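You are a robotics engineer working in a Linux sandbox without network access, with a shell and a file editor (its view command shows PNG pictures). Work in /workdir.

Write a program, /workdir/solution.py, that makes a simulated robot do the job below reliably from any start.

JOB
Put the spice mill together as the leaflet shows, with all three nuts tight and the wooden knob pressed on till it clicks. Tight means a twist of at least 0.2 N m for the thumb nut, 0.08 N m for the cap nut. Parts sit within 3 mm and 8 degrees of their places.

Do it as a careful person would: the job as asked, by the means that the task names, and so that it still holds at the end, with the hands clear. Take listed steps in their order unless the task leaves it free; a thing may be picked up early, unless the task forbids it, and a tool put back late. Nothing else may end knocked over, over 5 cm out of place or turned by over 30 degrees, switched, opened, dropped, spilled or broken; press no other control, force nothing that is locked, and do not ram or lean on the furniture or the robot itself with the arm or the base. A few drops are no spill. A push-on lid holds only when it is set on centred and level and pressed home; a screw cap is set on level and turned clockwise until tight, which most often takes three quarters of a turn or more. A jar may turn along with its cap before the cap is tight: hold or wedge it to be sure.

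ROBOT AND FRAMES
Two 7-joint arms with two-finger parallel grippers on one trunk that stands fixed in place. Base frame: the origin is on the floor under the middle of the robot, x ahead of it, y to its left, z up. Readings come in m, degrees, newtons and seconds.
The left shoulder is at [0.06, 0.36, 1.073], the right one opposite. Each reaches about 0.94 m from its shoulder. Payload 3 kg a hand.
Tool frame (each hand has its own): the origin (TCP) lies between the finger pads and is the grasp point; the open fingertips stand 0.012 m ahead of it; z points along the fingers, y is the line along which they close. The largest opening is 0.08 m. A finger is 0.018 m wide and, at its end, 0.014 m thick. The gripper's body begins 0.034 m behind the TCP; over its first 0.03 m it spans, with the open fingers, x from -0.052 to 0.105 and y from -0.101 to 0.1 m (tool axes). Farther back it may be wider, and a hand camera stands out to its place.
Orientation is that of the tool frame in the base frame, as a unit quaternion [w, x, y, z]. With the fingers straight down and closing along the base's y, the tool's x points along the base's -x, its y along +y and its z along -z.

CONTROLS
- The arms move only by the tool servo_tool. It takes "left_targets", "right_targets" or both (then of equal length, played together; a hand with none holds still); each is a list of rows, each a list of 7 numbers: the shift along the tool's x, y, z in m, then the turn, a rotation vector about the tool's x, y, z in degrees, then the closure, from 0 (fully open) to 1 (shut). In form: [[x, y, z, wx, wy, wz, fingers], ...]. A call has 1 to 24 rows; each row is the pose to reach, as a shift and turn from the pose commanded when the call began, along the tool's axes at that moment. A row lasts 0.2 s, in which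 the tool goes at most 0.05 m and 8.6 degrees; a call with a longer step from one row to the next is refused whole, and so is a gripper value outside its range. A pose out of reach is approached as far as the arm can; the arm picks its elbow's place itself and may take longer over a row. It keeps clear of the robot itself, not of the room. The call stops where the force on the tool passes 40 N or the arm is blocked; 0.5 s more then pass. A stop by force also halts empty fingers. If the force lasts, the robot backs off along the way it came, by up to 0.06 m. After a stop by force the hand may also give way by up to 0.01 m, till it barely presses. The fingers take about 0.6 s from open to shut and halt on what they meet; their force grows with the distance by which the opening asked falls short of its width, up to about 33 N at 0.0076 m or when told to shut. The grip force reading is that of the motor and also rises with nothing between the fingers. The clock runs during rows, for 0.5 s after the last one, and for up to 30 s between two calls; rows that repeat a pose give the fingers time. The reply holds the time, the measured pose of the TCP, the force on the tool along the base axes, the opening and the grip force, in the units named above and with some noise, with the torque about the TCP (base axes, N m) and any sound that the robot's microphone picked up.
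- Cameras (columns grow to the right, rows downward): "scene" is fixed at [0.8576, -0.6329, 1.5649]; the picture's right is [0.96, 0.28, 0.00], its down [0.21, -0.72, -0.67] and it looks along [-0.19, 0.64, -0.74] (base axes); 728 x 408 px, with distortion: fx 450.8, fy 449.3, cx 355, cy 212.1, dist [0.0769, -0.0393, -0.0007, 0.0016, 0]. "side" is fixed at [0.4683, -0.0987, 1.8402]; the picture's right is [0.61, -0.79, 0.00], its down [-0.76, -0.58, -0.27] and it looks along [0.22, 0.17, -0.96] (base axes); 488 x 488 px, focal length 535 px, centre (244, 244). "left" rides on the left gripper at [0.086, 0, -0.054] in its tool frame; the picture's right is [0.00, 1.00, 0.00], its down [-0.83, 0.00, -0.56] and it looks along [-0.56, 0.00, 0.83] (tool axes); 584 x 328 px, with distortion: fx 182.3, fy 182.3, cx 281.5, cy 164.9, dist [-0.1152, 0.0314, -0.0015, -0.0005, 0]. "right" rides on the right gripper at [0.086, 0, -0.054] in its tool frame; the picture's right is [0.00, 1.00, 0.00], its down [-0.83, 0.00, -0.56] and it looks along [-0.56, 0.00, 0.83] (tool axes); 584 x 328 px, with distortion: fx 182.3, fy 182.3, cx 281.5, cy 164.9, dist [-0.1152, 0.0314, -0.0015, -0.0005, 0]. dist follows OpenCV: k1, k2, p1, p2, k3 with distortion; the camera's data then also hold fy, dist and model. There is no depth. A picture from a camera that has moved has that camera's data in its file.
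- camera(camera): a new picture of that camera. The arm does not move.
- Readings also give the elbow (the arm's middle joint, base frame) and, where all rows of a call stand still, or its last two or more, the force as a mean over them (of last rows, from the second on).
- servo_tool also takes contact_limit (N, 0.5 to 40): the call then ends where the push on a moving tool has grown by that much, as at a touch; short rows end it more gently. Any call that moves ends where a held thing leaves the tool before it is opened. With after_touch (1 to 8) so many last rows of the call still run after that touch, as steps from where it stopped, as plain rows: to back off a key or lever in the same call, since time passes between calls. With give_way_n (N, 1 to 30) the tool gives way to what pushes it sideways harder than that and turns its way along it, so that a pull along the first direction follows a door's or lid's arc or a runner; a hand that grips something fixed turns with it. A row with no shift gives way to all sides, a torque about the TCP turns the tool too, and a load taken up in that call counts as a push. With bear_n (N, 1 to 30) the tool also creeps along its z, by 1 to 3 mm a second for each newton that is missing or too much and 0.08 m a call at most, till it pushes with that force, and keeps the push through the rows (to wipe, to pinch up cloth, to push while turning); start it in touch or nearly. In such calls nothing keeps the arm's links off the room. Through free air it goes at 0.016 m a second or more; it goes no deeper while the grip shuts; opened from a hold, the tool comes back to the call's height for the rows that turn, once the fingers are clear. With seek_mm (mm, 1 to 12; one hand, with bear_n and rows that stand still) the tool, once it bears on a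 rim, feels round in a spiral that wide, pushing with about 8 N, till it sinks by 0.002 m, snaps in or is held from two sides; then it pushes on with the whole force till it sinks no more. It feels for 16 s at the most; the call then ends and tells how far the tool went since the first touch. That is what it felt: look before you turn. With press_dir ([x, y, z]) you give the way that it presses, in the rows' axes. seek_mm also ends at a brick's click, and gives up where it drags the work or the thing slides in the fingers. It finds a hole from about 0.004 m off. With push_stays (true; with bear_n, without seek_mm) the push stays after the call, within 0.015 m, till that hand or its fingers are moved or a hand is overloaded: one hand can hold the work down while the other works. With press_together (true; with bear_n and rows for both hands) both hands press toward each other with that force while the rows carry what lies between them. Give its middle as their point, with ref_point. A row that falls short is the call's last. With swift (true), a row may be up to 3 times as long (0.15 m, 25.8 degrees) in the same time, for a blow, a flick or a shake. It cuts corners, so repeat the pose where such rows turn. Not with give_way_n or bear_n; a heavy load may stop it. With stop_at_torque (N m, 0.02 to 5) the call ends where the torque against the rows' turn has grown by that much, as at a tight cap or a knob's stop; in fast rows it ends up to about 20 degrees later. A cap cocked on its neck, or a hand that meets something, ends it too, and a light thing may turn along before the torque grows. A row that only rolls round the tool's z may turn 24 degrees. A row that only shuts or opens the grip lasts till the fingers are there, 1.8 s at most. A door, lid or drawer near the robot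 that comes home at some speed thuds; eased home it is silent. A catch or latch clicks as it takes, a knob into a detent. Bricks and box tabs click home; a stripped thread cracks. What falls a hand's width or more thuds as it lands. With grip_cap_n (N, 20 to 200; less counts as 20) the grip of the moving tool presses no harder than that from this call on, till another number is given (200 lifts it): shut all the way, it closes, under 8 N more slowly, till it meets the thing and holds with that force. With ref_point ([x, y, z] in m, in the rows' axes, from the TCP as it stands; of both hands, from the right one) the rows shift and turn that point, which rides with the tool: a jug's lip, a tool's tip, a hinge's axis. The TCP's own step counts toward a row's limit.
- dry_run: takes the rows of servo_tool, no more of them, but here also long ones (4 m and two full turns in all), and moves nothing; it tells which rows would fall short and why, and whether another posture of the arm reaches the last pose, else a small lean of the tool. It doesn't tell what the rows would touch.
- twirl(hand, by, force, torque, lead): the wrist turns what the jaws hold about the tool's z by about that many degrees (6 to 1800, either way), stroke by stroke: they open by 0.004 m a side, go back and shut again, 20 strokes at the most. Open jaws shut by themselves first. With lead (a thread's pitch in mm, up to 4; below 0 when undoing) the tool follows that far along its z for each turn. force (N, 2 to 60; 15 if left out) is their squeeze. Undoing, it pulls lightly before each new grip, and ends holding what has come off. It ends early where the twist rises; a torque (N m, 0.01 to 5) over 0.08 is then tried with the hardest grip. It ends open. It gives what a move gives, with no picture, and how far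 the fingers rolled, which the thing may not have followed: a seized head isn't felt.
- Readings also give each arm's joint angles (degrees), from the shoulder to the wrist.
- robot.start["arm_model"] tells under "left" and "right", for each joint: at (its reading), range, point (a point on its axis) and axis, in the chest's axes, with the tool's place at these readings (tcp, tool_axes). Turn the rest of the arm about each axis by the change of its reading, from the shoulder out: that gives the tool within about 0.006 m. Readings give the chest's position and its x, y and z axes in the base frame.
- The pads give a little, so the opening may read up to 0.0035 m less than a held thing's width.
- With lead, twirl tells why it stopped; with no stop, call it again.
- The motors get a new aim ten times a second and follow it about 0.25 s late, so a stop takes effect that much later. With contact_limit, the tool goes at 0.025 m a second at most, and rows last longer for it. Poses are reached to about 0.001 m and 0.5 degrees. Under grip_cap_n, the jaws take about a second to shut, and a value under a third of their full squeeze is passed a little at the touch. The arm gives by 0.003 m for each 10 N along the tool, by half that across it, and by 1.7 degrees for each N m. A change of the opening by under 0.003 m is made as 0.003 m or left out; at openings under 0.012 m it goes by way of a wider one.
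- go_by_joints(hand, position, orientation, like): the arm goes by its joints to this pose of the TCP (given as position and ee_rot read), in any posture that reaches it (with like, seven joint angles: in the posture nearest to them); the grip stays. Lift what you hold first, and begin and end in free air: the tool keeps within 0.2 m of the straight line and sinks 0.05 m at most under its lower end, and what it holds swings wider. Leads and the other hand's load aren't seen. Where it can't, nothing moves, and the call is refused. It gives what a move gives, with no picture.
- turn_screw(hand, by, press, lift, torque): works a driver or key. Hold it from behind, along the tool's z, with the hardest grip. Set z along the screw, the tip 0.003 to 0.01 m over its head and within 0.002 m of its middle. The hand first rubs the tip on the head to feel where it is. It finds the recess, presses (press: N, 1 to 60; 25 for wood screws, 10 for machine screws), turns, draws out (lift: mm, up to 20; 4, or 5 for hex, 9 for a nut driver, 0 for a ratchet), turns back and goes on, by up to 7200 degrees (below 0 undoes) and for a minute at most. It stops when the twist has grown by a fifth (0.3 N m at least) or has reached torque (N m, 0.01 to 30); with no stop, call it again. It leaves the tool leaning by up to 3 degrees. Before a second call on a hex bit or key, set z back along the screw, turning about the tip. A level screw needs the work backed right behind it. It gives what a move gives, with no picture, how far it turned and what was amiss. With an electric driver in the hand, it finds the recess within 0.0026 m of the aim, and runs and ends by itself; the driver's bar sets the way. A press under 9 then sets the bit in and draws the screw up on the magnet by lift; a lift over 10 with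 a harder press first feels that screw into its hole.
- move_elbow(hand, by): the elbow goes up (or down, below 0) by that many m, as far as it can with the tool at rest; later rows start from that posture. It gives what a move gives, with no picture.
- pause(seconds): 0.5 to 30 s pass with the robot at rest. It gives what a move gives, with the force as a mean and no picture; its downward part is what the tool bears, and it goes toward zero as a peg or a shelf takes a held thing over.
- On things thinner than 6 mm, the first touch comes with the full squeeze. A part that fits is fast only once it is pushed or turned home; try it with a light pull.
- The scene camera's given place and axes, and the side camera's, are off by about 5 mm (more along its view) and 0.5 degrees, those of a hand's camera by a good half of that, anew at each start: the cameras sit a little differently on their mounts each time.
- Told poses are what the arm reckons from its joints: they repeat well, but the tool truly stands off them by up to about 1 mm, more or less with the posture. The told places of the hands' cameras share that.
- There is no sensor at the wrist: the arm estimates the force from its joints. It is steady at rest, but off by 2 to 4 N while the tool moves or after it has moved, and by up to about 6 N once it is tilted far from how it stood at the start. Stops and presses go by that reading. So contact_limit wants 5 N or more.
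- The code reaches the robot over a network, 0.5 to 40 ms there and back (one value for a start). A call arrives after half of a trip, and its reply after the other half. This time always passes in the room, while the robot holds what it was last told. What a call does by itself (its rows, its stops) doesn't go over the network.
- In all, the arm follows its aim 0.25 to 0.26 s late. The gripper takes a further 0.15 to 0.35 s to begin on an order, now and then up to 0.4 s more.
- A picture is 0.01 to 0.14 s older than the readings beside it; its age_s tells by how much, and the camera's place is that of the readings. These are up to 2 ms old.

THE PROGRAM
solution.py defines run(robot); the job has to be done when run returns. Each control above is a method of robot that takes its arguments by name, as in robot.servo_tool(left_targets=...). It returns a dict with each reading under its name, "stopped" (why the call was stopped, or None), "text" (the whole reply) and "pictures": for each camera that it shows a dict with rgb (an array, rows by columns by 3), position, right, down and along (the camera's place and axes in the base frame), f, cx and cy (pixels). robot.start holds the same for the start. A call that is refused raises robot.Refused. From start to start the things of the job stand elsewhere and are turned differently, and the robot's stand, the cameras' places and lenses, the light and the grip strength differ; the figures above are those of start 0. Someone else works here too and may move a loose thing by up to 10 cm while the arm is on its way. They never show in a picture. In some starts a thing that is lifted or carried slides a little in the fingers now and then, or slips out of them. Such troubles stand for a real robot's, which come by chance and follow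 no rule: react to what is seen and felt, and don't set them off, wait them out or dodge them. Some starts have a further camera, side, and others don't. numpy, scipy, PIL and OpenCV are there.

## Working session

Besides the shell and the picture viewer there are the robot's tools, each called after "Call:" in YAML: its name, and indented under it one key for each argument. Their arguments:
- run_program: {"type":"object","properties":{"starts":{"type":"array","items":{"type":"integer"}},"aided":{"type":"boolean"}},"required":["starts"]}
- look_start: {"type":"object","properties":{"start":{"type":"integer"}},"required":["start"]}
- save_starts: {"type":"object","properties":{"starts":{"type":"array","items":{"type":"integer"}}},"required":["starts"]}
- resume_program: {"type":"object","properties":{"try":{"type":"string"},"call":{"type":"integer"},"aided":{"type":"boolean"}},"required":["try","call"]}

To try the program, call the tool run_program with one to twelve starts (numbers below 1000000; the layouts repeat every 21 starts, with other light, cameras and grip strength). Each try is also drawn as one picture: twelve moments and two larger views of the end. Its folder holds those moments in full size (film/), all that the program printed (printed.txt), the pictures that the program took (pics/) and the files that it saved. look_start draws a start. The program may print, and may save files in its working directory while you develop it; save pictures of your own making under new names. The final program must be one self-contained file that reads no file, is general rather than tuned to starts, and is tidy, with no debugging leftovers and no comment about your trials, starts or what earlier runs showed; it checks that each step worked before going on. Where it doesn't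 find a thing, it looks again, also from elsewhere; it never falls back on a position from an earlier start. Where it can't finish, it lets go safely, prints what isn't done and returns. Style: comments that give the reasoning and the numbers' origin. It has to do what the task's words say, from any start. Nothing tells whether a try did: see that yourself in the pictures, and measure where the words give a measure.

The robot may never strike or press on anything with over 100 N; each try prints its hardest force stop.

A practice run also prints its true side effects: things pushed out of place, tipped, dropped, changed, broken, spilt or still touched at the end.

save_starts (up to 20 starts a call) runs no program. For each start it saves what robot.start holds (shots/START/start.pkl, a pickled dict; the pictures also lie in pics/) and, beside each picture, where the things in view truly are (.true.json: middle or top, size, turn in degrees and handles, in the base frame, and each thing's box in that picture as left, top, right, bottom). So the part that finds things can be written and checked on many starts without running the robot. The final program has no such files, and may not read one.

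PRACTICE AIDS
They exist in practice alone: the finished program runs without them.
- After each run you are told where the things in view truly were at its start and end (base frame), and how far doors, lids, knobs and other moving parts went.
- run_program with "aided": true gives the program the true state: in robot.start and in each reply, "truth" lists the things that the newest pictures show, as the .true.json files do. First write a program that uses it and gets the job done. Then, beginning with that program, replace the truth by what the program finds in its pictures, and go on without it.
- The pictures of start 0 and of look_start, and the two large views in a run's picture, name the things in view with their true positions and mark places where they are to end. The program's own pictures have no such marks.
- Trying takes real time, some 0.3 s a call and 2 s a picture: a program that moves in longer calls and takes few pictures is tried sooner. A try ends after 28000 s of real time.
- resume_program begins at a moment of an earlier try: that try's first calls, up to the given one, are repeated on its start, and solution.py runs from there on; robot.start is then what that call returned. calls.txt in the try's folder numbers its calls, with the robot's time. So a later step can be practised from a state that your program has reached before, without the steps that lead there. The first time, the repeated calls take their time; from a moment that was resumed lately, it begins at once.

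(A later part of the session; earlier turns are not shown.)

```bash
cd /workdir && ls && wc -l src/*.py lib.py solution.py && cat mk.sh && cat y1.py y4.py dv.py
```

```text
ba.py
base0.py
crop.py
crop2.py
d1.py
d2.py
d3.py
dev.py
dims.py
dims2.py
ds.py
dv.py
e1.py
e2.py
e3.py
e4.py
e5.py
e_.py
ed.py
emb.py
layouts.pkl
leaflets.pkl
lg.sh
lib.py
mk.sh
mont.py
ms.sh
o.png
o1.txt
o2.png
o2.txt
ov.py
pics
rect.py
runs
shots
sim.py
solution.py
src
src_033
src_034
src_v1
src_v2
start0
sv.py
t1.py
t10.py
t11.py
t12.py
t13.py
t14.py
t15.py
t16.py
t17.py
t18.py
t19.py
t2.py
t20.py
t3.py
t4.py
t5.py
t6.py
t7.py
t8.py
t9.py
tf.py
tmp
tplan.py
tplan2.py
tv.py
x1.py
x10.py
x11.py
x12.py
x2.py
x3.py
x4.py
x5.py
x6.py
x7.py
x8.py
x9.py
xb.py
xc.py
y1.py
y2.py
y3.py
y4.py
   232 src/a_geom.py
    43 src/b_models.py
   203 src/c_view.py
   147 src/d_arm.py
   234 src/e_plan.py
   128 src/f_find.py
   113 src/g_bench.py
   230 src/h_eyes.py
   246 src/i_hands.py
   356 src/j_job.py
  1932 lib.py
  2052 solution.py
  5916 total
#!/bin/bash
cd /workdir; cat src/[a-y]_*.py > lib.py

main=run
import os
START=int(os.getcwd().split('start')[-1]) if 'start' in os.getcwd() else -1
def run(robot):
    AIDED[0]='truth' in robot.start
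    print('cwd',os.getcwd())
    try: main(robot)
    except Exception: print(traceback.format_exc())
    builtins.print(open('log.txt').read().splitlines()[-1][:300], '| mishaps', open('log.txt').read().count('MISHAP'))
_pick=Hands.pick; ONCE=set()
def pick(self,part,plan):
    ok=_pick(self,part,plan)
    if ok and part.name=='shaft' and 'shaft' not in ONCE and round(self.case.pose.yaw)%2==0:
        ONCE.add('shaft'); a=plan.arm; a.held=a.pose.inverse()@(a.pose@a.held).shifted(Z*14); print('FAKE SLIDE')
    return ok
Hands.pick=pick

# ---------- dev harness ----------
import json, pickle, time, traceback
NAMES={'mill case':('case',(0,0,0)),'spice drawer':('drawer',(0,-28,0)),'mill shaft':('shaft',(0,0,0)),'cone burr':('cone',(0,0,0)),'ring burr':('ring',(0,0,0)),
 'brass hopper':('hopper',(0,0,0)),'iron bridge':('bridge',(0,0,0)),'bronze bush':('bush',(0,0,0)),'spacer ring':('spacer',(0,0,0)),'crank arm':('crank',(-42,0,0)),
 'thumb nut':('thumb nut',(0,0,0)),'cap nut':('cap nut',(0,0,0)),'wooden knob':('knob',(0,0,0)),'shaft holder':('holder',(0,0,0)),'mill leaflet':('leaflet',(0,0,0))}
ORDER=['drawer','shaft','cone','ring','hopper','bridge','bush','thumb nut','second thumb nut','spacer','crank','cap nut','knob']
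def truth(*rs):
    T={}; seen=set()
    for r in rs:
      for t in r.get('truth') or []:
        k=(t['name'],tuple(t['centre']))
        if t['name'] in NAMES and k not in seen:
            seen.add(k); n,off=NAMES[t['name']]
            P=Pose.upright([t['centre'][0]*1000,t['centre'][1]*1000,t['foot_top_z'][0]*1000],t['yaw'])@Pose(off); P.tilt=t['tilt']; P.top=t['foot_top_z'][1]*1000; P.raw=t
            T['second '+n if n in T and n=='thumb nut' else n]=P
    return T
def show(P): return f"{P.p.round(1)} yaw {P.yaw:.1f} lean {P.lean:.1f}"
def keep(v,name):
    pickle.dump({k:(dict(p=x.p,R=x.R) if isinstance(x,Pose) else x) for k,x in v.__dict__.items() if k not in('smooth','cache','tones')}|{'rgb':v.rgb.astype(np.uint8)},open(name+'.pkl','wb'))
def loadv(name):
    d=pickle.load(open(name if name.endswith('.pkl') else name+'.pkl','rb')); v=View.__new__(View)
    for k,x in d.items(): setattr(v,k,Pose(x['p'],x['R']) if isinstance(x,dict) else x)
    v.rgb=v.rgb.astype(np.float32); v.smooth=cv2.GaussianBlur(v.rgb,(0,0),0.6); return v
def overlay(v,items,name,s=3):
    im=cv2.resize(v.rgb.astype(np.uint8),None,fx=s,fy=s,interpolation=cv2.INTER_CUBIC)
    for sh,pose in items:
        t=Trace(v,sh,pose,3,[i for i in items if i[0] is not sh])
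        if len(t.points)==0: continue
        f,w=t.peaks(1.0)
        for (a,b),k in zip((t.pixels+0.5)*s-0.5,w*(abs(f)<1)): cv2.circle(im,(int(round(a)),int(round(b))),1,(0,255,0) if k>0.2 else (255,0,255),-1)
    cv2.imwrite(name+'.png',im[...,::-1])
Arm.squeeze=property(lambda a:a.read("grasp_force")); Arm.force=property(lambda a:np.array(a.reply.get(f"{a.name}_mean force",a.read("wrist_force"))))
def state(a):
    r=a.reply; stop=(r['stopped'] or '').split(':',1)[-1][:50]
    extra={k:v for k,v in r.items() if not k.startswith(('left_','right_','chest','stop')) and k not in('t','text','pictures','truth','arm_model') and 'allow a turn' not in k}
    return f"t={r['t']:.0f} p={a.pose.p.round(1)} F={a.force.round(1)} Mz={a.read('moment')[2]:.2f} w={a.width:.1f} g={a.squeeze} {stop} {extra or ''}"
COUNT=[0]; TRUE={}
def err(job,p,pose):
    G=min((TRUE[k] for k in TRUE if k.endswith(p.name.replace('second ',''))),key=lambda G:flat(G.p-pose.p),default=None)
    return '' if G is None else f"[err {flat(G.p-pose.p):.1f} {wrap(pose.yaw-G.yaw,p.period) if p.period>10 else 0:.0f}d tilt {G.tilt}]"
def note(self,what,*x):
    COUNT[0]+=1; n=COUNT[0]
    if what=='plan':
        p,q=x; print(f"plan {p.name} at {show(p.pose)}:",q and f"{q.arm.name} cost {q.cost:.1f} tilt {180-(p.pose@q.grip).lean:.0f}->{180-(q.goal@q.grip).lean:.0f} wind {q.arm.winding(p.pose@q.grip):.0f}->{q.arm.winding(q.goal@q.grip):.0f} goal {show(q.goal)} t={max(a.reply['t'] for a in self.arms):.0f}")
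    elif what=='confirm':
        v,p,pose,q=x; print(f"  #{n} confirm {p.name} moved {(pose.p-p.pose.p)[:2].round(1)} {wrap(pose.yaw-p.pose.yaw):.1f} lean {pose.lean:.0f} q {q:.2f}"); v.meta=(p.name,pose.p,pose.R,p.pose.p,p.pose.R); keep(v,f"v{n:03d}_confirm_{p.name}")
    elif what=='sight':
        v,a,pose,q,slid,sq=x; p0=a.pose@a.held; print(f"  #{n} sight {a.load.name} moved {(pose.p-p0.p).round(1)} {wrap(pose.yaw-p0.yaw):.1f} q {q:.2f} | slid {(slid.p-p0.p).round(1)} q {sq:.2f} w={a.width:.1f}")
        v.meta=(a.load.name,p0.p,p0.R,self.case.pose.p,self.case.pose.R); keep(v,f"v{n:03d}_sight_{a.load.name}")
    elif what=='mount':
        a,case,q=x; print('mount',a.name,a.mount.p.round(2),Rotation.from_matrix(a.mount.R).as_rotvec(degrees=True).round(2),show(case),round(q,2))
    elif what=='survey':
        for i,v in enumerate(x[0]): keep(v,f"v{n:03d}_sv{i}")
        TRUE.clear(); TRUE.update(alltruth(self.robot,'left','scene','side')); print(f"#{n} survey t={max(a.reply['t'] for a in self.arms):.0f} cpu={time.process_time():.0f}",{k:(*P.p.round().astype(int).tolist(),P.tilt) for k,P in TRUE.items() if P.tilt>5 and k!='leaflet'})
        pickle.dump({k:(P.p,P.R,P.raw) for k,P in TRUE.items()},open(f"v{n:03d}_truth.pkl",'wb'))
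    elif what=='found':
        p,m,pose=x; print(f"  found {p.name} {m:.2f}",pose and show(pose)+err(self,p,pose))
    elif what=='examined':
        p,m,pose,V=x; TRUE.update(alltruth(self.robot,self.working[0].name)); print(f"  #{n} examined {p.name} {m:.2f}",pose and show(pose)+err(self,p,pose))
        for i,v in enumerate(V): v.meta=(p.name,*((pose.p,pose.R) if pose else ())); keep(v,f"v{n:03d}_ex{i}")
    elif what=='inspect':
        v,p,pose,high,q=x; print(f"  #{n} inspect {p.name} high {high:.1f} lean {pose.lean:.0f} q {q:.2f}"); v.meta=(p.name,pose.p,pose.R); keep(v,f"v{n:03d}_inspect_{p.name}")
    elif what=='mishap':
        print('MISHAP',repr(x[0]),[state(a) for a in self.working]); 
        if not isinstance(x[0],(Mishap,self.robot.Refused)): print(traceback.format_exc())
        for a in self.working:
            keep(a.look(),f"v{n:03d}_mishap_{a.name}")
            if a.load: tell(self,a.load.name,cams=(a.name,'scene','side'))
    elif what=='done':
        print('DONE',x[0][0],f"t={max(a.reply['t'] for a in self.arms):.0f}")
        if AIDED[0]: tell(self,x[0][2].name if len(x[0])>2 else 'case',*(('shaft','cone') if 'crank' in x[0][0] and 'turn' in x[0][0] else ()),cams=('scene',))
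        hook(self,x[0])
    else:
        print(' ',what,*[state(i) if isinstance(i,Arm) else i.name if isinstance(i,Part) else show(i) if isinstance(i,Pose) else np.round(i,2) if isinstance(i,(float,np.ndarray)) else i for i in x])
Bench.note=note; AIDED=[False]
def hook(job,step): pass
def alltruth(robot,*cams):
    rs=[]
    for c in cams or ('scene','side'):
        try: rs.append(robot.camera(camera=c))
        except robot.Refused: pass
    return truth(*rs)
def tell(job,*names,cams=()):
    T=alltruth(job.robot,*cams)
    for n in names:
        for m in T:
            if m.endswith(n.replace('second ','')):
                P=T[m]; C=T.get('case',job.case.pose); print('    truth',m,P.p.round(1),'tilt',P.tilt,'| in case',(C.inverse()@P).p.round(1),round(wrap(P.yaw-C.yaw)))
    return T

_servo=Arm.servo
def servo(self,rows,**o):
    ok=_servo(self,rows,**o); r=self.reply
    if self.short or 'passed' in str(r['stopped']) or 'blocked' in str(r['stopped']) or 'thud' in str(r.get('heard')):
        print('  !!',self.name,'<'.join(f.name for f in traceback.extract_stack()[-7:-1][::-1]),state(self),self.read('joint angles'))
    return ok
Arm.servo=servo
import builtins
LOG=[]
def print(*a,**k):
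    if not LOG: LOG.append(open('log.txt','w'))
    builtins.print(*a,file=LOG[0],flush=True)
```

```bash
cd /workdir && cat src/a_geom.py src/b_models.py src/c_view.py
```

```text
import itertools
from functools import cached_property

import cv2
import numpy as np
from scipy.ndimage import binary_fill_holes, map_coordinates, maximum_filter
from scipy.optimize import least_squares
from scipy.spatial import Delaunay, cKDTree
from scipy.spatial.transform import Rotation

# Lengths are millimetres and angles degrees throughout; only class Arm speaks metres to the robot.
X, Y, Z = np.eye(3)


def turn(axis, degrees):
    return Rotation.from_rotvec(np.asarray(axis, float) * degrees, degrees=True).as_matrix()


def heading(degrees):
    return np.array([np.cos(np.radians(degrees)), np.sin(np.radians(degrees)), 0.0])


def bearing(vector):
    return float(np.degrees(np.arctan2(vector[1], vector[0])))


def wrap(degrees, period=360.0):
    return (degrees + period / 2) % period - period / 2


def flat(vector):
    return float(np.hypot(vector[0], vector[1]))


def unit(vectors):
    return vectors / (np.linalg.norm(vectors, axis=-1, keepdims=True) + 1e-12)


class Pose:
    """A rigid placement: rotation R and origin p."""

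    def __init__(self, p=(0, 0, 0), R=np.eye(3)):
        self.p, self.R = np.array(p, float), np.array(R, float)

    @staticmethod
    def upright(p, yaw=0.0):
        return Pose(p, turn(Z, yaw))

    def __matmul__(self, other):
        return Pose(self.p + self.R @ other.p, self.R @ other.R)

    def __call__(self, points):
        return np.asarray(points, float) @ self.R.T + self.p

    def inverse(self):
        return Pose(-self.R.T @ self.p, self.R.T)

    def shifted(self, by):
        return Pose(self.p + by, self.R)

    def turned(self, axis, degrees, about=None):
        about, R = self.p if about is None else about, turn(axis, degrees)
        return Pose(about + R @ (self.p - about), R @ self.R)

    def angle_to(self, other):
        return float(np.degrees(Rotation.from_matrix(self.R.T @ other.R).magnitude()))

    def toward(self, other, share):
        spin = Rotation.from_matrix(self.R.T @ other.R).as_rotvec() * share
        return Pose(self.p + (other.p - self.p) * share, self.R @ Rotation.from_rotvec(spin).as_matrix())

    @property
    def yaw(self):
        return bearing(self.R[:, 0])

    @property
    def lean(self):
        return float(np.degrees(np.arccos(np.clip(self.R[2, 2], -1, 1))))


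class Round:
    """An upright cylinder or cone from z0 to z1, of diameter d0 below and d1 above."""

    def __init__(self, d0, z0, z1, d1=None, at=(0, 0), cut=False):
        self.r0, self.r1 = d0 / 2, (d0 if d1 is None else d1) / 2
        self.z0, self.z1, self.at, self.cut = z0, z1, np.array([*at, 0.0]), cut

    def depth(self, points):
        """How far points lie outside (below 0: inside), roughly."""
        z = points[..., 2]
        radius = self.r0 + (self.r1 - self.r0) * np.clip((z - self.z0) / (self.z1 - self.z0), 0, 1)
        out = np.hypot(points[..., 0] - self.at[0], points[..., 1] - self.at[1]) - radius
        return np.maximum(out, np.maximum(self.z0 - z, z - self.z1))

    def creases(self, step):
        for radius, z in ((self.r0, self.z0), (self.r1, self.z1)):
            angle = np.linspace(0, 2 * np.pi, max(12, int(2 * np.pi * radius / step)), endpoint=False)
            out = np.c_[np.cos(angle), np.sin(angle), 0 * angle]
            yield self.at + out * radius + Z * z, np.cross(Z, out)

    def outlines(self, eye, step):
        """The two lines along which sight rays from eye graze the side."""
        eye = eye - self.at
        radius = self.r0 + (self.r1 - self.r0) * (eye[2] - self.z0) / (self.z1 - self.z0)
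        if abs(radius) < flat(eye):
            for side in (-1, 1):
                out = heading(bearing(eye) + side * np.degrees(np.arccos(radius / flat(eye))))
                yield segment(self.at + out * self.r0 + Z * self.z0, self.at + out * self.r1 + Z * self.z1, step)


class Prism:
    """An upright prism over a convex polygon whose corners run anticlockwise."""

    def __init__(self, corners, z0, z1, cut=False):
        self.corners, self.z0, self.z1, self.cut = np.array(corners, float), z0, z1, cut
        along = unit(np.roll(self.corners, -1, 0) - self.corners)
        self.normals = np.c_[along[:, 1], -along[:, 0]]
        self.offsets = (self.normals * self.corners).sum(1)

    def depth(self, points):
        out = np.maximum(self.z0 - points[..., 2], points[..., 2] - self.z1)
        for (nx, ny), offset in zip(self.normals, self.offsets):
            out = np.maximum(out, points[..., 0] * nx + points[..., 1] * ny - offset)
        return out

    def creases(self, step):
        for a, b in zip(self.corners, np.roll(self.corners, -1, 0)):
            yield segment([*a, self.z0], [*b, self.z0], step)
            yield segment([*a, self.z1], [*b, self.z1], step)
            yield segment([*a, self.z0], [*a, self.z1], step)

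    def outlines(self, eye, step):
        return ()


def segment(a, b, step):
    a, b = np.array(a, float), np.array(b, float)
    count = max(2, int(np.linalg.norm(b - a) / step))
    return a + np.outer((np.arange(count) + 0.5) / count, b - a), np.tile(unit(b - a), (count, 1))


def box(x0, x1, y0, y1, z0, z1, cut=False):
    return Prism([(x0, y0), (x1, y0), (x1, y1), (x0, y1)], z0, z1, cut)


def hexagon(across_flats, z0, z1, cut=False):
    """A hexagon with two flats facing along x, as on all keyed parts of the mill."""
    return Prism([heading(30 + 60 * k)[:2] * across_flats / np.sqrt(3) for k in range(6)], z0, z1, cut)


class Shape:
    """A solid made by adding and cutting pieces in turn, with the edges that a camera can see on it."""

    def __init__(self, *pieces, step=1.2):
        self.pieces, self.step = pieces, step
        points, tangents = (np.vstack(c) for c in zip(*(c for p in pieces for c in p.creases(step))))
        # The share of a small circle round an edge that lies in the solid tells a sharp crease from
        # a shallow one, and both from lines that are buried or in the air.
        a = unit(np.cross(tangents, [0.3, 0.2, 1.0]))
        angle = (np.arange(24)[:, None, None] + 0.37) * np.pi / 12
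        ring = points + 0.3 * (a * np.cos(angle) + np.cross(tangents, a) * np.sin(angle))
        share = (self.depth(ring) < 0).mean(0)
        real = (share > 0.05) & (share < 0.95) & (abs(share - 0.5) > 0.03)
        self.points, self.tangents, self.sharp = points[real], tangents[real], abs(share[real] - 0.5) > 0.15
        self.low, self.high = self.points.min(0), self.points.max(0)
        self.radius = float(np.hypot(*self.points[:, :2].T).max())
        # Points 4 mm apart all over the surface, and across its openings.
        grid = np.stack(np.meshgrid(*(np.arange(a - 1, b + 3, 4.0) for a, b in zip(self.low, self.high))), -1).reshape(-1, 3)
        grid = grid[abs(self.depth(grid)) <= 2]
        slope = unit(np.stack([self.depth(grid + 0.05 * e) - self.depth(grid - 0.05 * e) for e in (X, Y, Z)], 1))
        self.skin = np.vstack([grid - slope * self.depth(grid)[:, None], self.points[::2]])

    def depth(self, points):
        out = np.full(points.shape[:-1], 1e6)
        for piece in self.pieces:
            out = np.maximum(out, -piece.depth(points)) if piece.cut else np.minimum(out, piece.depth(points))
        return out

    @cached_property
    def corners(self):
        """For each added piece, points whose hull it is."""
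        return [np.vstack([line for line, _ in piece.creases(self.step)]) for piece in self.pieces if not piece.cut]

    @cached_property
    def walls(self):
        """The skin without the points that lie across openings."""
        return self.skin[(self.depth(self.skin + np.array(list(itertools.product((-0.4, 0.4), repeat=3)))[:, None]) < 0).any(0)]

    @cached_property
    def middle(self):
        """The centre of gravity."""
        grid = self.low + (self.high - self.low) * (np.indices((40, 40, 40)).reshape(3, -1).T + 0.5) / 40
        return grid[self.depth(grid) < 0].mean(0)

    def blocks(self, points, eye, margin=-0.12):
        """Whether the solid, grown by margin, stands between each of points and eye."""
        rays = unit(eye - points) + 1e-9
        ends = (np.stack([self.low - 2 - margin, self.high + 2 + margin])[:, None] - points) / rays
        near = np.maximum(ends.min(0).max(1), 0.5)
        far = np.minimum(ends.max(0).min(1), np.linalg.norm(eye - points, axis=1))
        blocked, crossing = np.zeros(len(points), bool), far > near
        steps = near[crossing] + (far - near)[crossing] * np.linspace(0, 1, 48)[:, None] ** 1.7
        blocked[crossing] = (self.depth(points[crossing] + steps[..., None] * rays[crossing]) < margin).any(0)
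        return blocked

    def edges(self, eye):
        """Points and tangents of the sharp creases and the outlines that are seen from eye."""
        behind = self.points + unit(self.points - eye) * np.array([0.5, 1.5])[:, None, None]
        wanted = self.sharp | (self.depth(behind) > 0).all(0)
        points, tangents = [self.points[wanted]], [self.tangents[wanted]]
        for piece in self.pieces:
            if not piece.cut:
                for line, along in piece.outlines(eye, self.step):
                    bare = abs(self.depth(line)) < 0.05
                    points.append(line[bare])
                    tangents.append(along[bare])
        points, tangents = np.vstack(points), np.vstack(tangents)
        seen = ~self.blocks(points, eye)
        return points[seen], tangents[seen]


def rests(shape, period):
    """The ways in which shape can lie on a table, least tilted first, as poses with its middle over the origin."""
    found, points = [], shape.points - shape.middle
    for toward in range(0, min(period, 271), 90):
        turns = [turn(Y, tilt) @ turn(Z, -toward) for tilt in range(-8, 189)]
        height = np.array([-(points @ R[2]).min() for R in turns])
        # A rest is a least height of the middle, which a tilt of 8 degrees either way raises by a hundredth or more.
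        found += [Pose(Z * height[i] - turns[i] @ shape.middle, turns[i]) for i in range(8, 189)
                  if height[i] == height[i - 8:i + 9].min() and min(height[i - 8], height[i + 8]) > 1.011 * height[i]]
    found.sort(key=lambda rest: rest.lean)
    return [rest for i, rest in enumerate(found) if all(rest.R[2] @ other.R[2] < 0.97 for other in found[:i])]


def lathe(*profile):
    """Pieces of a turned body from (diameter, height) pairs, bottom to top."""
    return [Round(d0, z0, z1, d1) for (d0, z0), (d1, z1) in zip(profile, profile[1:]) if z1 > z0]


def bore(diameter, z0, z1, top=None, at=(0, 0)):
    return Round(diameter, z0 - 0.01, z1 + 0.01, top, at, cut=True)


TABLE = 740.0
STUDS = (-50.0, 50.0)
CASE = Shape(box(-74.5, 74.5, -64.5, 64.5, 0, 14), box(-63, 63, -52, 52, 14, 84),
             box(-27.9, 27.9, -52.01, 40, 14, 52.6, cut=True), Round(62, 84, 93), hexagon(46.1, 84, 93.01, cut=True),
             bore(34, 60, 84), Round(16, 60, 80), bore(10, 60, 80),
             *(Round(d, z0, z1, at=(x, 0)) for x in STUDS for d, z0, z1 in ((11.8, 84, 140), (5.6, 140, 160))), step=2)
HOLDER = Shape(box(-30, 30, -30, 30, 0, 26), bore(10, 7, 26), step=1.5)
SHAFT = Shape(Round(9.4, 0, 19), Round(16, 19, 23), hexagon(10, 23, 40.6), Round(9.4, 40.6, 110.5),
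              hexagon(7.9, 110.5, 120.8), Round(5.6, 120.8, 130.5))
SHAFT_TOP = Shape(Round(9.4, 106, 110.5), hexagon(7.9, 110.5, 120.8), Round(5.6, 120.8, 130.5), step=0.4)
DRAWER = Shape(box(-26, 26, 0, 83, 0, 36), box(-22.7, 22.7, 3.5, 80.2, 1.5, 36.01, cut=True),
               box(-29.5, 29.5, -8.8, 0, 0, 43), box(-7.9, 7.9, -25.5, -16.2, 19, 24), step=2)
CONE = Shape(Round(29, 0, 24, 20.5), hexagon(10.6, -0.01, 24.01, cut=True), step=0.8)
RING = Shape(hexagon(44.6, 0, 21.3), bore(34.4, 0, 21.3, 33.3))
HOPPER = Shape(Round(59.6, 0, 12), Round(59.6, 12, 41.7, 82.3), bore(53.4, 12, 41.7, 76.1), bore(40.7, 0, 12), step=2)
BRIDGE = Shape(box(-62.8, 62.8, -13, 13, 0, 10), bore(17, 0, 10), *(bore(7.2, 0, 10, at=(x, 0)) for x in STUDS))
BUSH = Shape(Round(15.5, 0, 10), Round(23.8, 10, 20), bore(10.1, 0, 20))
NUT = Shape(Round(15.5, 0, 5), Round(26.8, 5, 15), bore(6.4, 0, 15))
SPACER = Shape(Round(27.8, 0, 12), bore(10.4, 0, 12))
CRANK = Shape(Round(24.3, 0, 10), box(0, 85, -6.2, 6.2, 0, 8.3), Round(19.5, 0, 10, at=(85, 0)),
              Round(5.5, 10, 26, at=(85, 0)), hexagon(8.6, -0.01, 10.01, cut=True))
CAP = Shape(*lathe((26.2, 0), (26.2, 16), (21.6, 19.3), (10, 21)))
KNOB = Shape(*lathe((18.8, 0), (18.8, 17), (25.8, 21.5), (25.8, 30.5), (21, 32.5), (12, 34)))
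LEAFLET, LEAFLET_LEAN = Shape(box(-210, 210, 0, 4, 0, 306), step=5), 30

FINGER = Shape(box(-9, 9, 0, 14.5, -9, 12), box(-10, 10, 2, 20, -22, -6), box(-11, 11, 6, 27, -36, -18), step=3)
PALM = Shape(box(-20, 20, -101, 101, -60, -34), step=8)
CAMERA = Pose([86, 0, -54], np.c_[[0, 1, 0], [-0.8271, 0, -0.5621], [-0.5621, 0, 0.8271]])


def hand_pieces(width):
    return [(PALM, Pose()), (FINGER, Pose(Y * width / 2)), (FINGER, Pose.upright(-Y * width / 2, 180))]


def grown(mask, pixels):
    return cv2.dilate(mask, cv2.getStructuringElement(cv2.MORPH_ELLIPSE, (2 * pixels + 1,) * 2))


class View:
    """One picture with its camera. mount corrects the told place of the camera; tool and width say where the hand was."""

    def __init__(self, picture, mount=None, tool=None, width=0.0):
        self.rgb = np.asarray(picture["rgb"], np.float32)
        left, _, right = np.linalg.svd(np.c_[picture["right"], picture["down"], picture["along"]])
        self.told = Pose(np.asarray(picture["position"]) * 1000, left @ right)
        self.camera = self.told @ (mount or Pose())
        self.focal = np.array([picture["f"], picture.get("fy", picture["f"])], float)
        self.centre = np.array([picture["cx"], picture["cy"]], float)
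        self.dist = np.array(picture.get("dist", np.zeros(5)), float)
        self.tool, self.width = tool, width
        self.smooth = cv2.GaussianBlur(self.rgb, (0, 0), 0.6)

    def project(self, points, camera=None):
        local = (camera or self.camera).inverse()(points)
        x, y = (local[..., i] / np.maximum(local[..., 2], 1.0) for i in (0, 1))
        k1, k2, p1, p2, k3 = self.dist
        r2 = np.minimum(x * x + y * y, 6.0)  # the lens polynomial holds only within the picture
        scale = 1 + r2 * (k1 + r2 * (k2 + r2 * k3))
        bent = np.stack([x * scale + 2 * p1 * x * y + p2 * (r2 + 2 * x * x),
                         y * scale + 2 * p2 * x * y + p1 * (r2 + 2 * y * y)], -1)
        return bent * self.focal + self.centre

    def shows(self, points, hiding=(), border=4):
        """Which points lie in the picture, clear of the hand and of the (shape, pose) pairs in hiding."""
        pixel = self.project(points)
        ok = (pixel > border).all(-1) & (pixel < np.array(self.rgb.shape[1::-1]) - 1 - border).all(-1)
        if self.tool is not None:
            hiding = [*hiding, *((shape, self.tool @ pose) for shape, pose in hand_pieces(self.width))]
        for shape, pose in hiding:
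            local = pose.inverse()
            ok[ok] = ~shape.blocks(local(points[ok]), local(self.camera.p), margin=1.0)
        return ok

    def worth(self, points):
        """Near and steep views tell most about things on the table; 1 is straight down from 300 mm."""
        rays = self.camera.p - points
        return (300 * rays[..., 2] / (rays ** 2).sum(-1)) ** 2

    def silhouette(self, shape, pose):
        mask = np.zeros(self.rgb.shape[:2], np.uint8)
        for corners in shape.corners:
            pixels = np.clip(self.project(pose(corners)), -3000, 3000)
            cv2.fillConvexPoly(mask, cv2.convexHull(np.rint(pixels * 8).astype(np.int32)), 1, shift=3)
        return mask

    def uncovered(self, hiding):
        """1 where the picture shows neither the hand nor one of the (shape, pose) pairs in hiding."""
        hand = [(shape, self.tool @ pose) for shape, pose in hand_pieces(self.width)]
        return 1 - np.float32(grown(np.max([self.silhouette(*thing) for thing in (*hand, *hiding)], axis=0), 1))

    @cached_property
    def tones(self):
        """Each pixel's hue, saturation and brightness against the table, which is the brightest large surface."""
        least = self.smooth.min(2)
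        low, high = np.percentile(least, (70, 95))
        white = np.median(self.smooth[(least >= low) & (least <= high)], axis=0)
        rgb = np.float32(self.smooth * white.mean() / white)
        hsv = cv2.cvtColor(rgb, cv2.COLOR_RGB2HSV)
        # Closing wipes out dark parts, up to 45 pixels wide, and keeps the arms' broad shadows.
        table = cv2.morphologyEx(cv2.medianBlur(np.uint8(np.clip(rgb.min(2), 0, 255)), 9), cv2.MORPH_CLOSE, np.ones((45, 45), np.uint8))
        return hsv[..., 0], hsv[..., 1], rgb.mean(2) / (cv2.blur(np.float32(table), (15, 15)) + 1)

    def colours(self, pixels):
        return np.stack([map_coordinates(self.smooth[..., c], [pixels[..., 1], pixels[..., 0]], order=1, mode="nearest")
                         for c in range(3)], -1)


class Trace:
    """The edges of a shape as one view should show them, with the picture's contrast across each."""

    STEP = 0.5  # pixels between samples across an edge

    def __init__(self, view, shape, pose, span, hiding=()):
        points, tangents = shape.edges(pose.inverse()(view.camera.p))
        seen = view.shows(pose(points), hiding)
        points, tangents = points[seen], tangents[seen]
        pixels = view.project(pose(points))
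        along = view.project(pose(points + tangents)) - pixels
        # An edge that points at the camera has no direction in the picture.
        broad = np.linalg.norm(along, axis=1) * np.linalg.norm(pose(points) - view.camera.p, axis=1) > 0.25 * view.focal[0]
        self.view, self.points, self.pixels, along = view, points[broad], pixels[broad], unit(along[broad])
        self.normals = np.c_[-along[:, 1], along[:, 0]]
        self.offsets = np.arange(-span, span + 0.01, self.STEP)
        across = np.arange(-span - 0.5, span + 0.51, self.STEP)[:, None] * self.normals[:, None]
        colour = sum(view.colours((self.pixels + side * along)[:, None] + across) for side in (-0.9, 0, 0.9)) / 3
        # Contrast counts relative to brightness, so that edges in the shade weigh as much as lit ones.
        level = colour.mean((1, 2))[:, None] + 40
        self.contrast = np.linalg.norm(colour[:, 2:] - colour[:, :-2], axis=2) / level

    def shift(self, pose, camera=None):
        """How many pixels each edge moves across itself when the shape takes another pose."""
        return ((self.view.project(pose(self.points), camera) - self.pixels) * self.normals).sum(1)

    def support(self, shifts):
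        """The summed edge evidence, at most 1 a point, for each row of shifts."""
        index = np.rint((shifts - self.offsets[0]) / self.STEP).astype(int)
        inside = (index >= 0) & (index < len(self.offsets))
        evidence = self.contrast / (self.contrast + 0.12)
        return (evidence[np.arange(len(self.points)), np.clip(index, 0, len(self.offsets) - 1)] * inside).sum(-1)

    def peaks(self, spread):
        """The offset of the likeliest real edge for each point, and a weight that is 0 where there is none."""
        c, rows = self.contrast, np.arange(len(self.points))
        is_peak = (c[:, 1:-1] >= c[:, :-2]) & (c[:, 1:-1] > c[:, 2:])
        merit = is_peak * c[:, 1:-1] * np.exp(-0.5 * (self.offsets[1:-1] / spread) ** 2)
        best = merit.argmax(1) + 1
        before, top, after = c[rows, best - 1], c[rows, best], c[rows, best + 1]
        found = self.offsets[best] + self.STEP * 0.5 * (before - after) / np.minimum(before - 2 * top + after, -1e-9)
        weight = (merit.max(1) > 0) * np.clip((top - 0.03) / 0.15, 0, 1)
        return np.where(weight > 0, found, 0.0), weight


def displaced(pose, freedoms, amounts):
    """pose moved by amounts along freedoms: ("slide", direction, reach) or ("spin", axis, reach, centre)."""
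    moved = pose
    for (kind, axis, _, *centre), amount in zip(freedoms, amounts):
        moved = moved.shifted(axis * amount) if kind == "slide" else moved.turned(axis, amount, *centre)
    return moved


def on_top(reach, yaw_reach=None):
    """The freedoms of a thing that stands upright."""
    return [("slide", X, reach), ("slide", Y, reach)] + ([] if yaw_reach is None else [("spin", Z, yaw_reach)])


def fit(views, shape, pose, freedoms, hiding=()):
    """Fit shape to the edges in views, starting from pose.

    Each freedom is first searched on a grid as far as its reach, then all are refined together.
    Returns the pose and the share of the expected edges that were found within a pixel of it.
    """
    def linear(traces):
        return [np.stack([t.shift(displaced(pose, freedoms, 0.1 * e)) / 0.1 for e in np.eye(len(freedoms))], 1) for t in traces]

    def trace(span):
        return [t for t in (Trace(v, shape, pose, span, hiding) for v in views) if len(t.points) > 5]

    reach = np.array([f[2] for f in freedoms], float)
    traces = trace(3)
    if traces and reach.any():
        rates = np.max([np.percentile(abs(j), 90, axis=0) for j in linear(traces)], axis=0)
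        traces = trace(min(30, int(np.linalg.norm(rates * reach)) + 2))
        # One grid step moves the edges by about a pixel.
        axes = [np.linspace(-r, r, 2 * min(int(np.ceil(r * rate)), 10) + 1) for r, rate in zip(reach, rates)]
        grid = np.array(list(itertools.product(*axes)))
        score = sum(np.concatenate([t.support(part @ j.T) for part in np.array_split(grid, len(grid) // 500 + 1)])
                    for t, j in zip(traces, linear(traces)))
        pose = displaced(pose, freedoms, grid[np.argmax(score)])
    quality = 0.0
    for spread in (1.5, 1.0, 0.8):
        traces = trace(3)
        if not traces:
            return pose, 0.0
        slopes = np.vstack(linear(traces))
        found, weight = (np.concatenate(c) for c in zip(*(t.peaks(spread) for t in traces)))
        amounts = np.zeros(len(freedoms))
        for _ in range(6):
            w = weight / (1 + ((found - slopes @ amounts) / (0.5 * spread)) ** 2)
            amounts = np.linalg.solve((slopes.T * w) @ slopes + 0.05 * np.eye(len(freedoms)), (slopes.T * w) @ found)
        pose = displaced(pose, freedoms, amounts)
        quality = float(((abs(found - slopes @ amounts) < 1.0) * np.minimum(1, 3 * weight)).mean())
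    return pose, quality


def fit_best(view, shape, guesses, freedoms, hiding=()):
    """The best of the fits from several guesses. Faint edges, such as a hexagon's, are matched only from close by."""
    return max((fit([view], shape, guess, freedoms, hiding) for guess in guesses), key=lambda found: found[1])


def fit_mount(views, mount, shape, pose, spreads):
    """Where a hand's camera truly sits, from views of one standing shape; edges are sought within each of spreads in turn.

    Returns the mount (the true camera in the told camera's axes), the shape's pose and the share of edges found.
    """
    for view in views:
        view.camera = view.told @ mount

    def moved(amounts):
        step = Pose(amounts[:3], Rotation.from_rotvec(amounts[3:6], degrees=True).as_matrix())
        return mount @ step, displaced(pose, on_top(0, 0), amounts[6:])

    for spread in spreads:
        traces = [Trace(view, shape, pose, int(2 * spread) + 2) for view in views]
        traces = [trace for trace in traces if len(trace.points) > 5]
        found, weight = (np.concatenate(c) for c in zip(*(t.peaks(spread) for t in traces)))

        def misses(amounts):
            camera, place = moved(amounts)
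            return weight * (np.concatenate([t.shift(place, t.view.told @ camera) for t in traces]) - found)

        best = least_squares(misses, np.zeros(9), loss="cauchy", f_scale=0.5 * spread)
        mount, pose = moved(best.x)
        for view in views:
            view.camera = view.told @ mount
    return mount, pose, float(((abs(best.fun) < 1) * np.minimum(1, 3 * weight)).mean())
```

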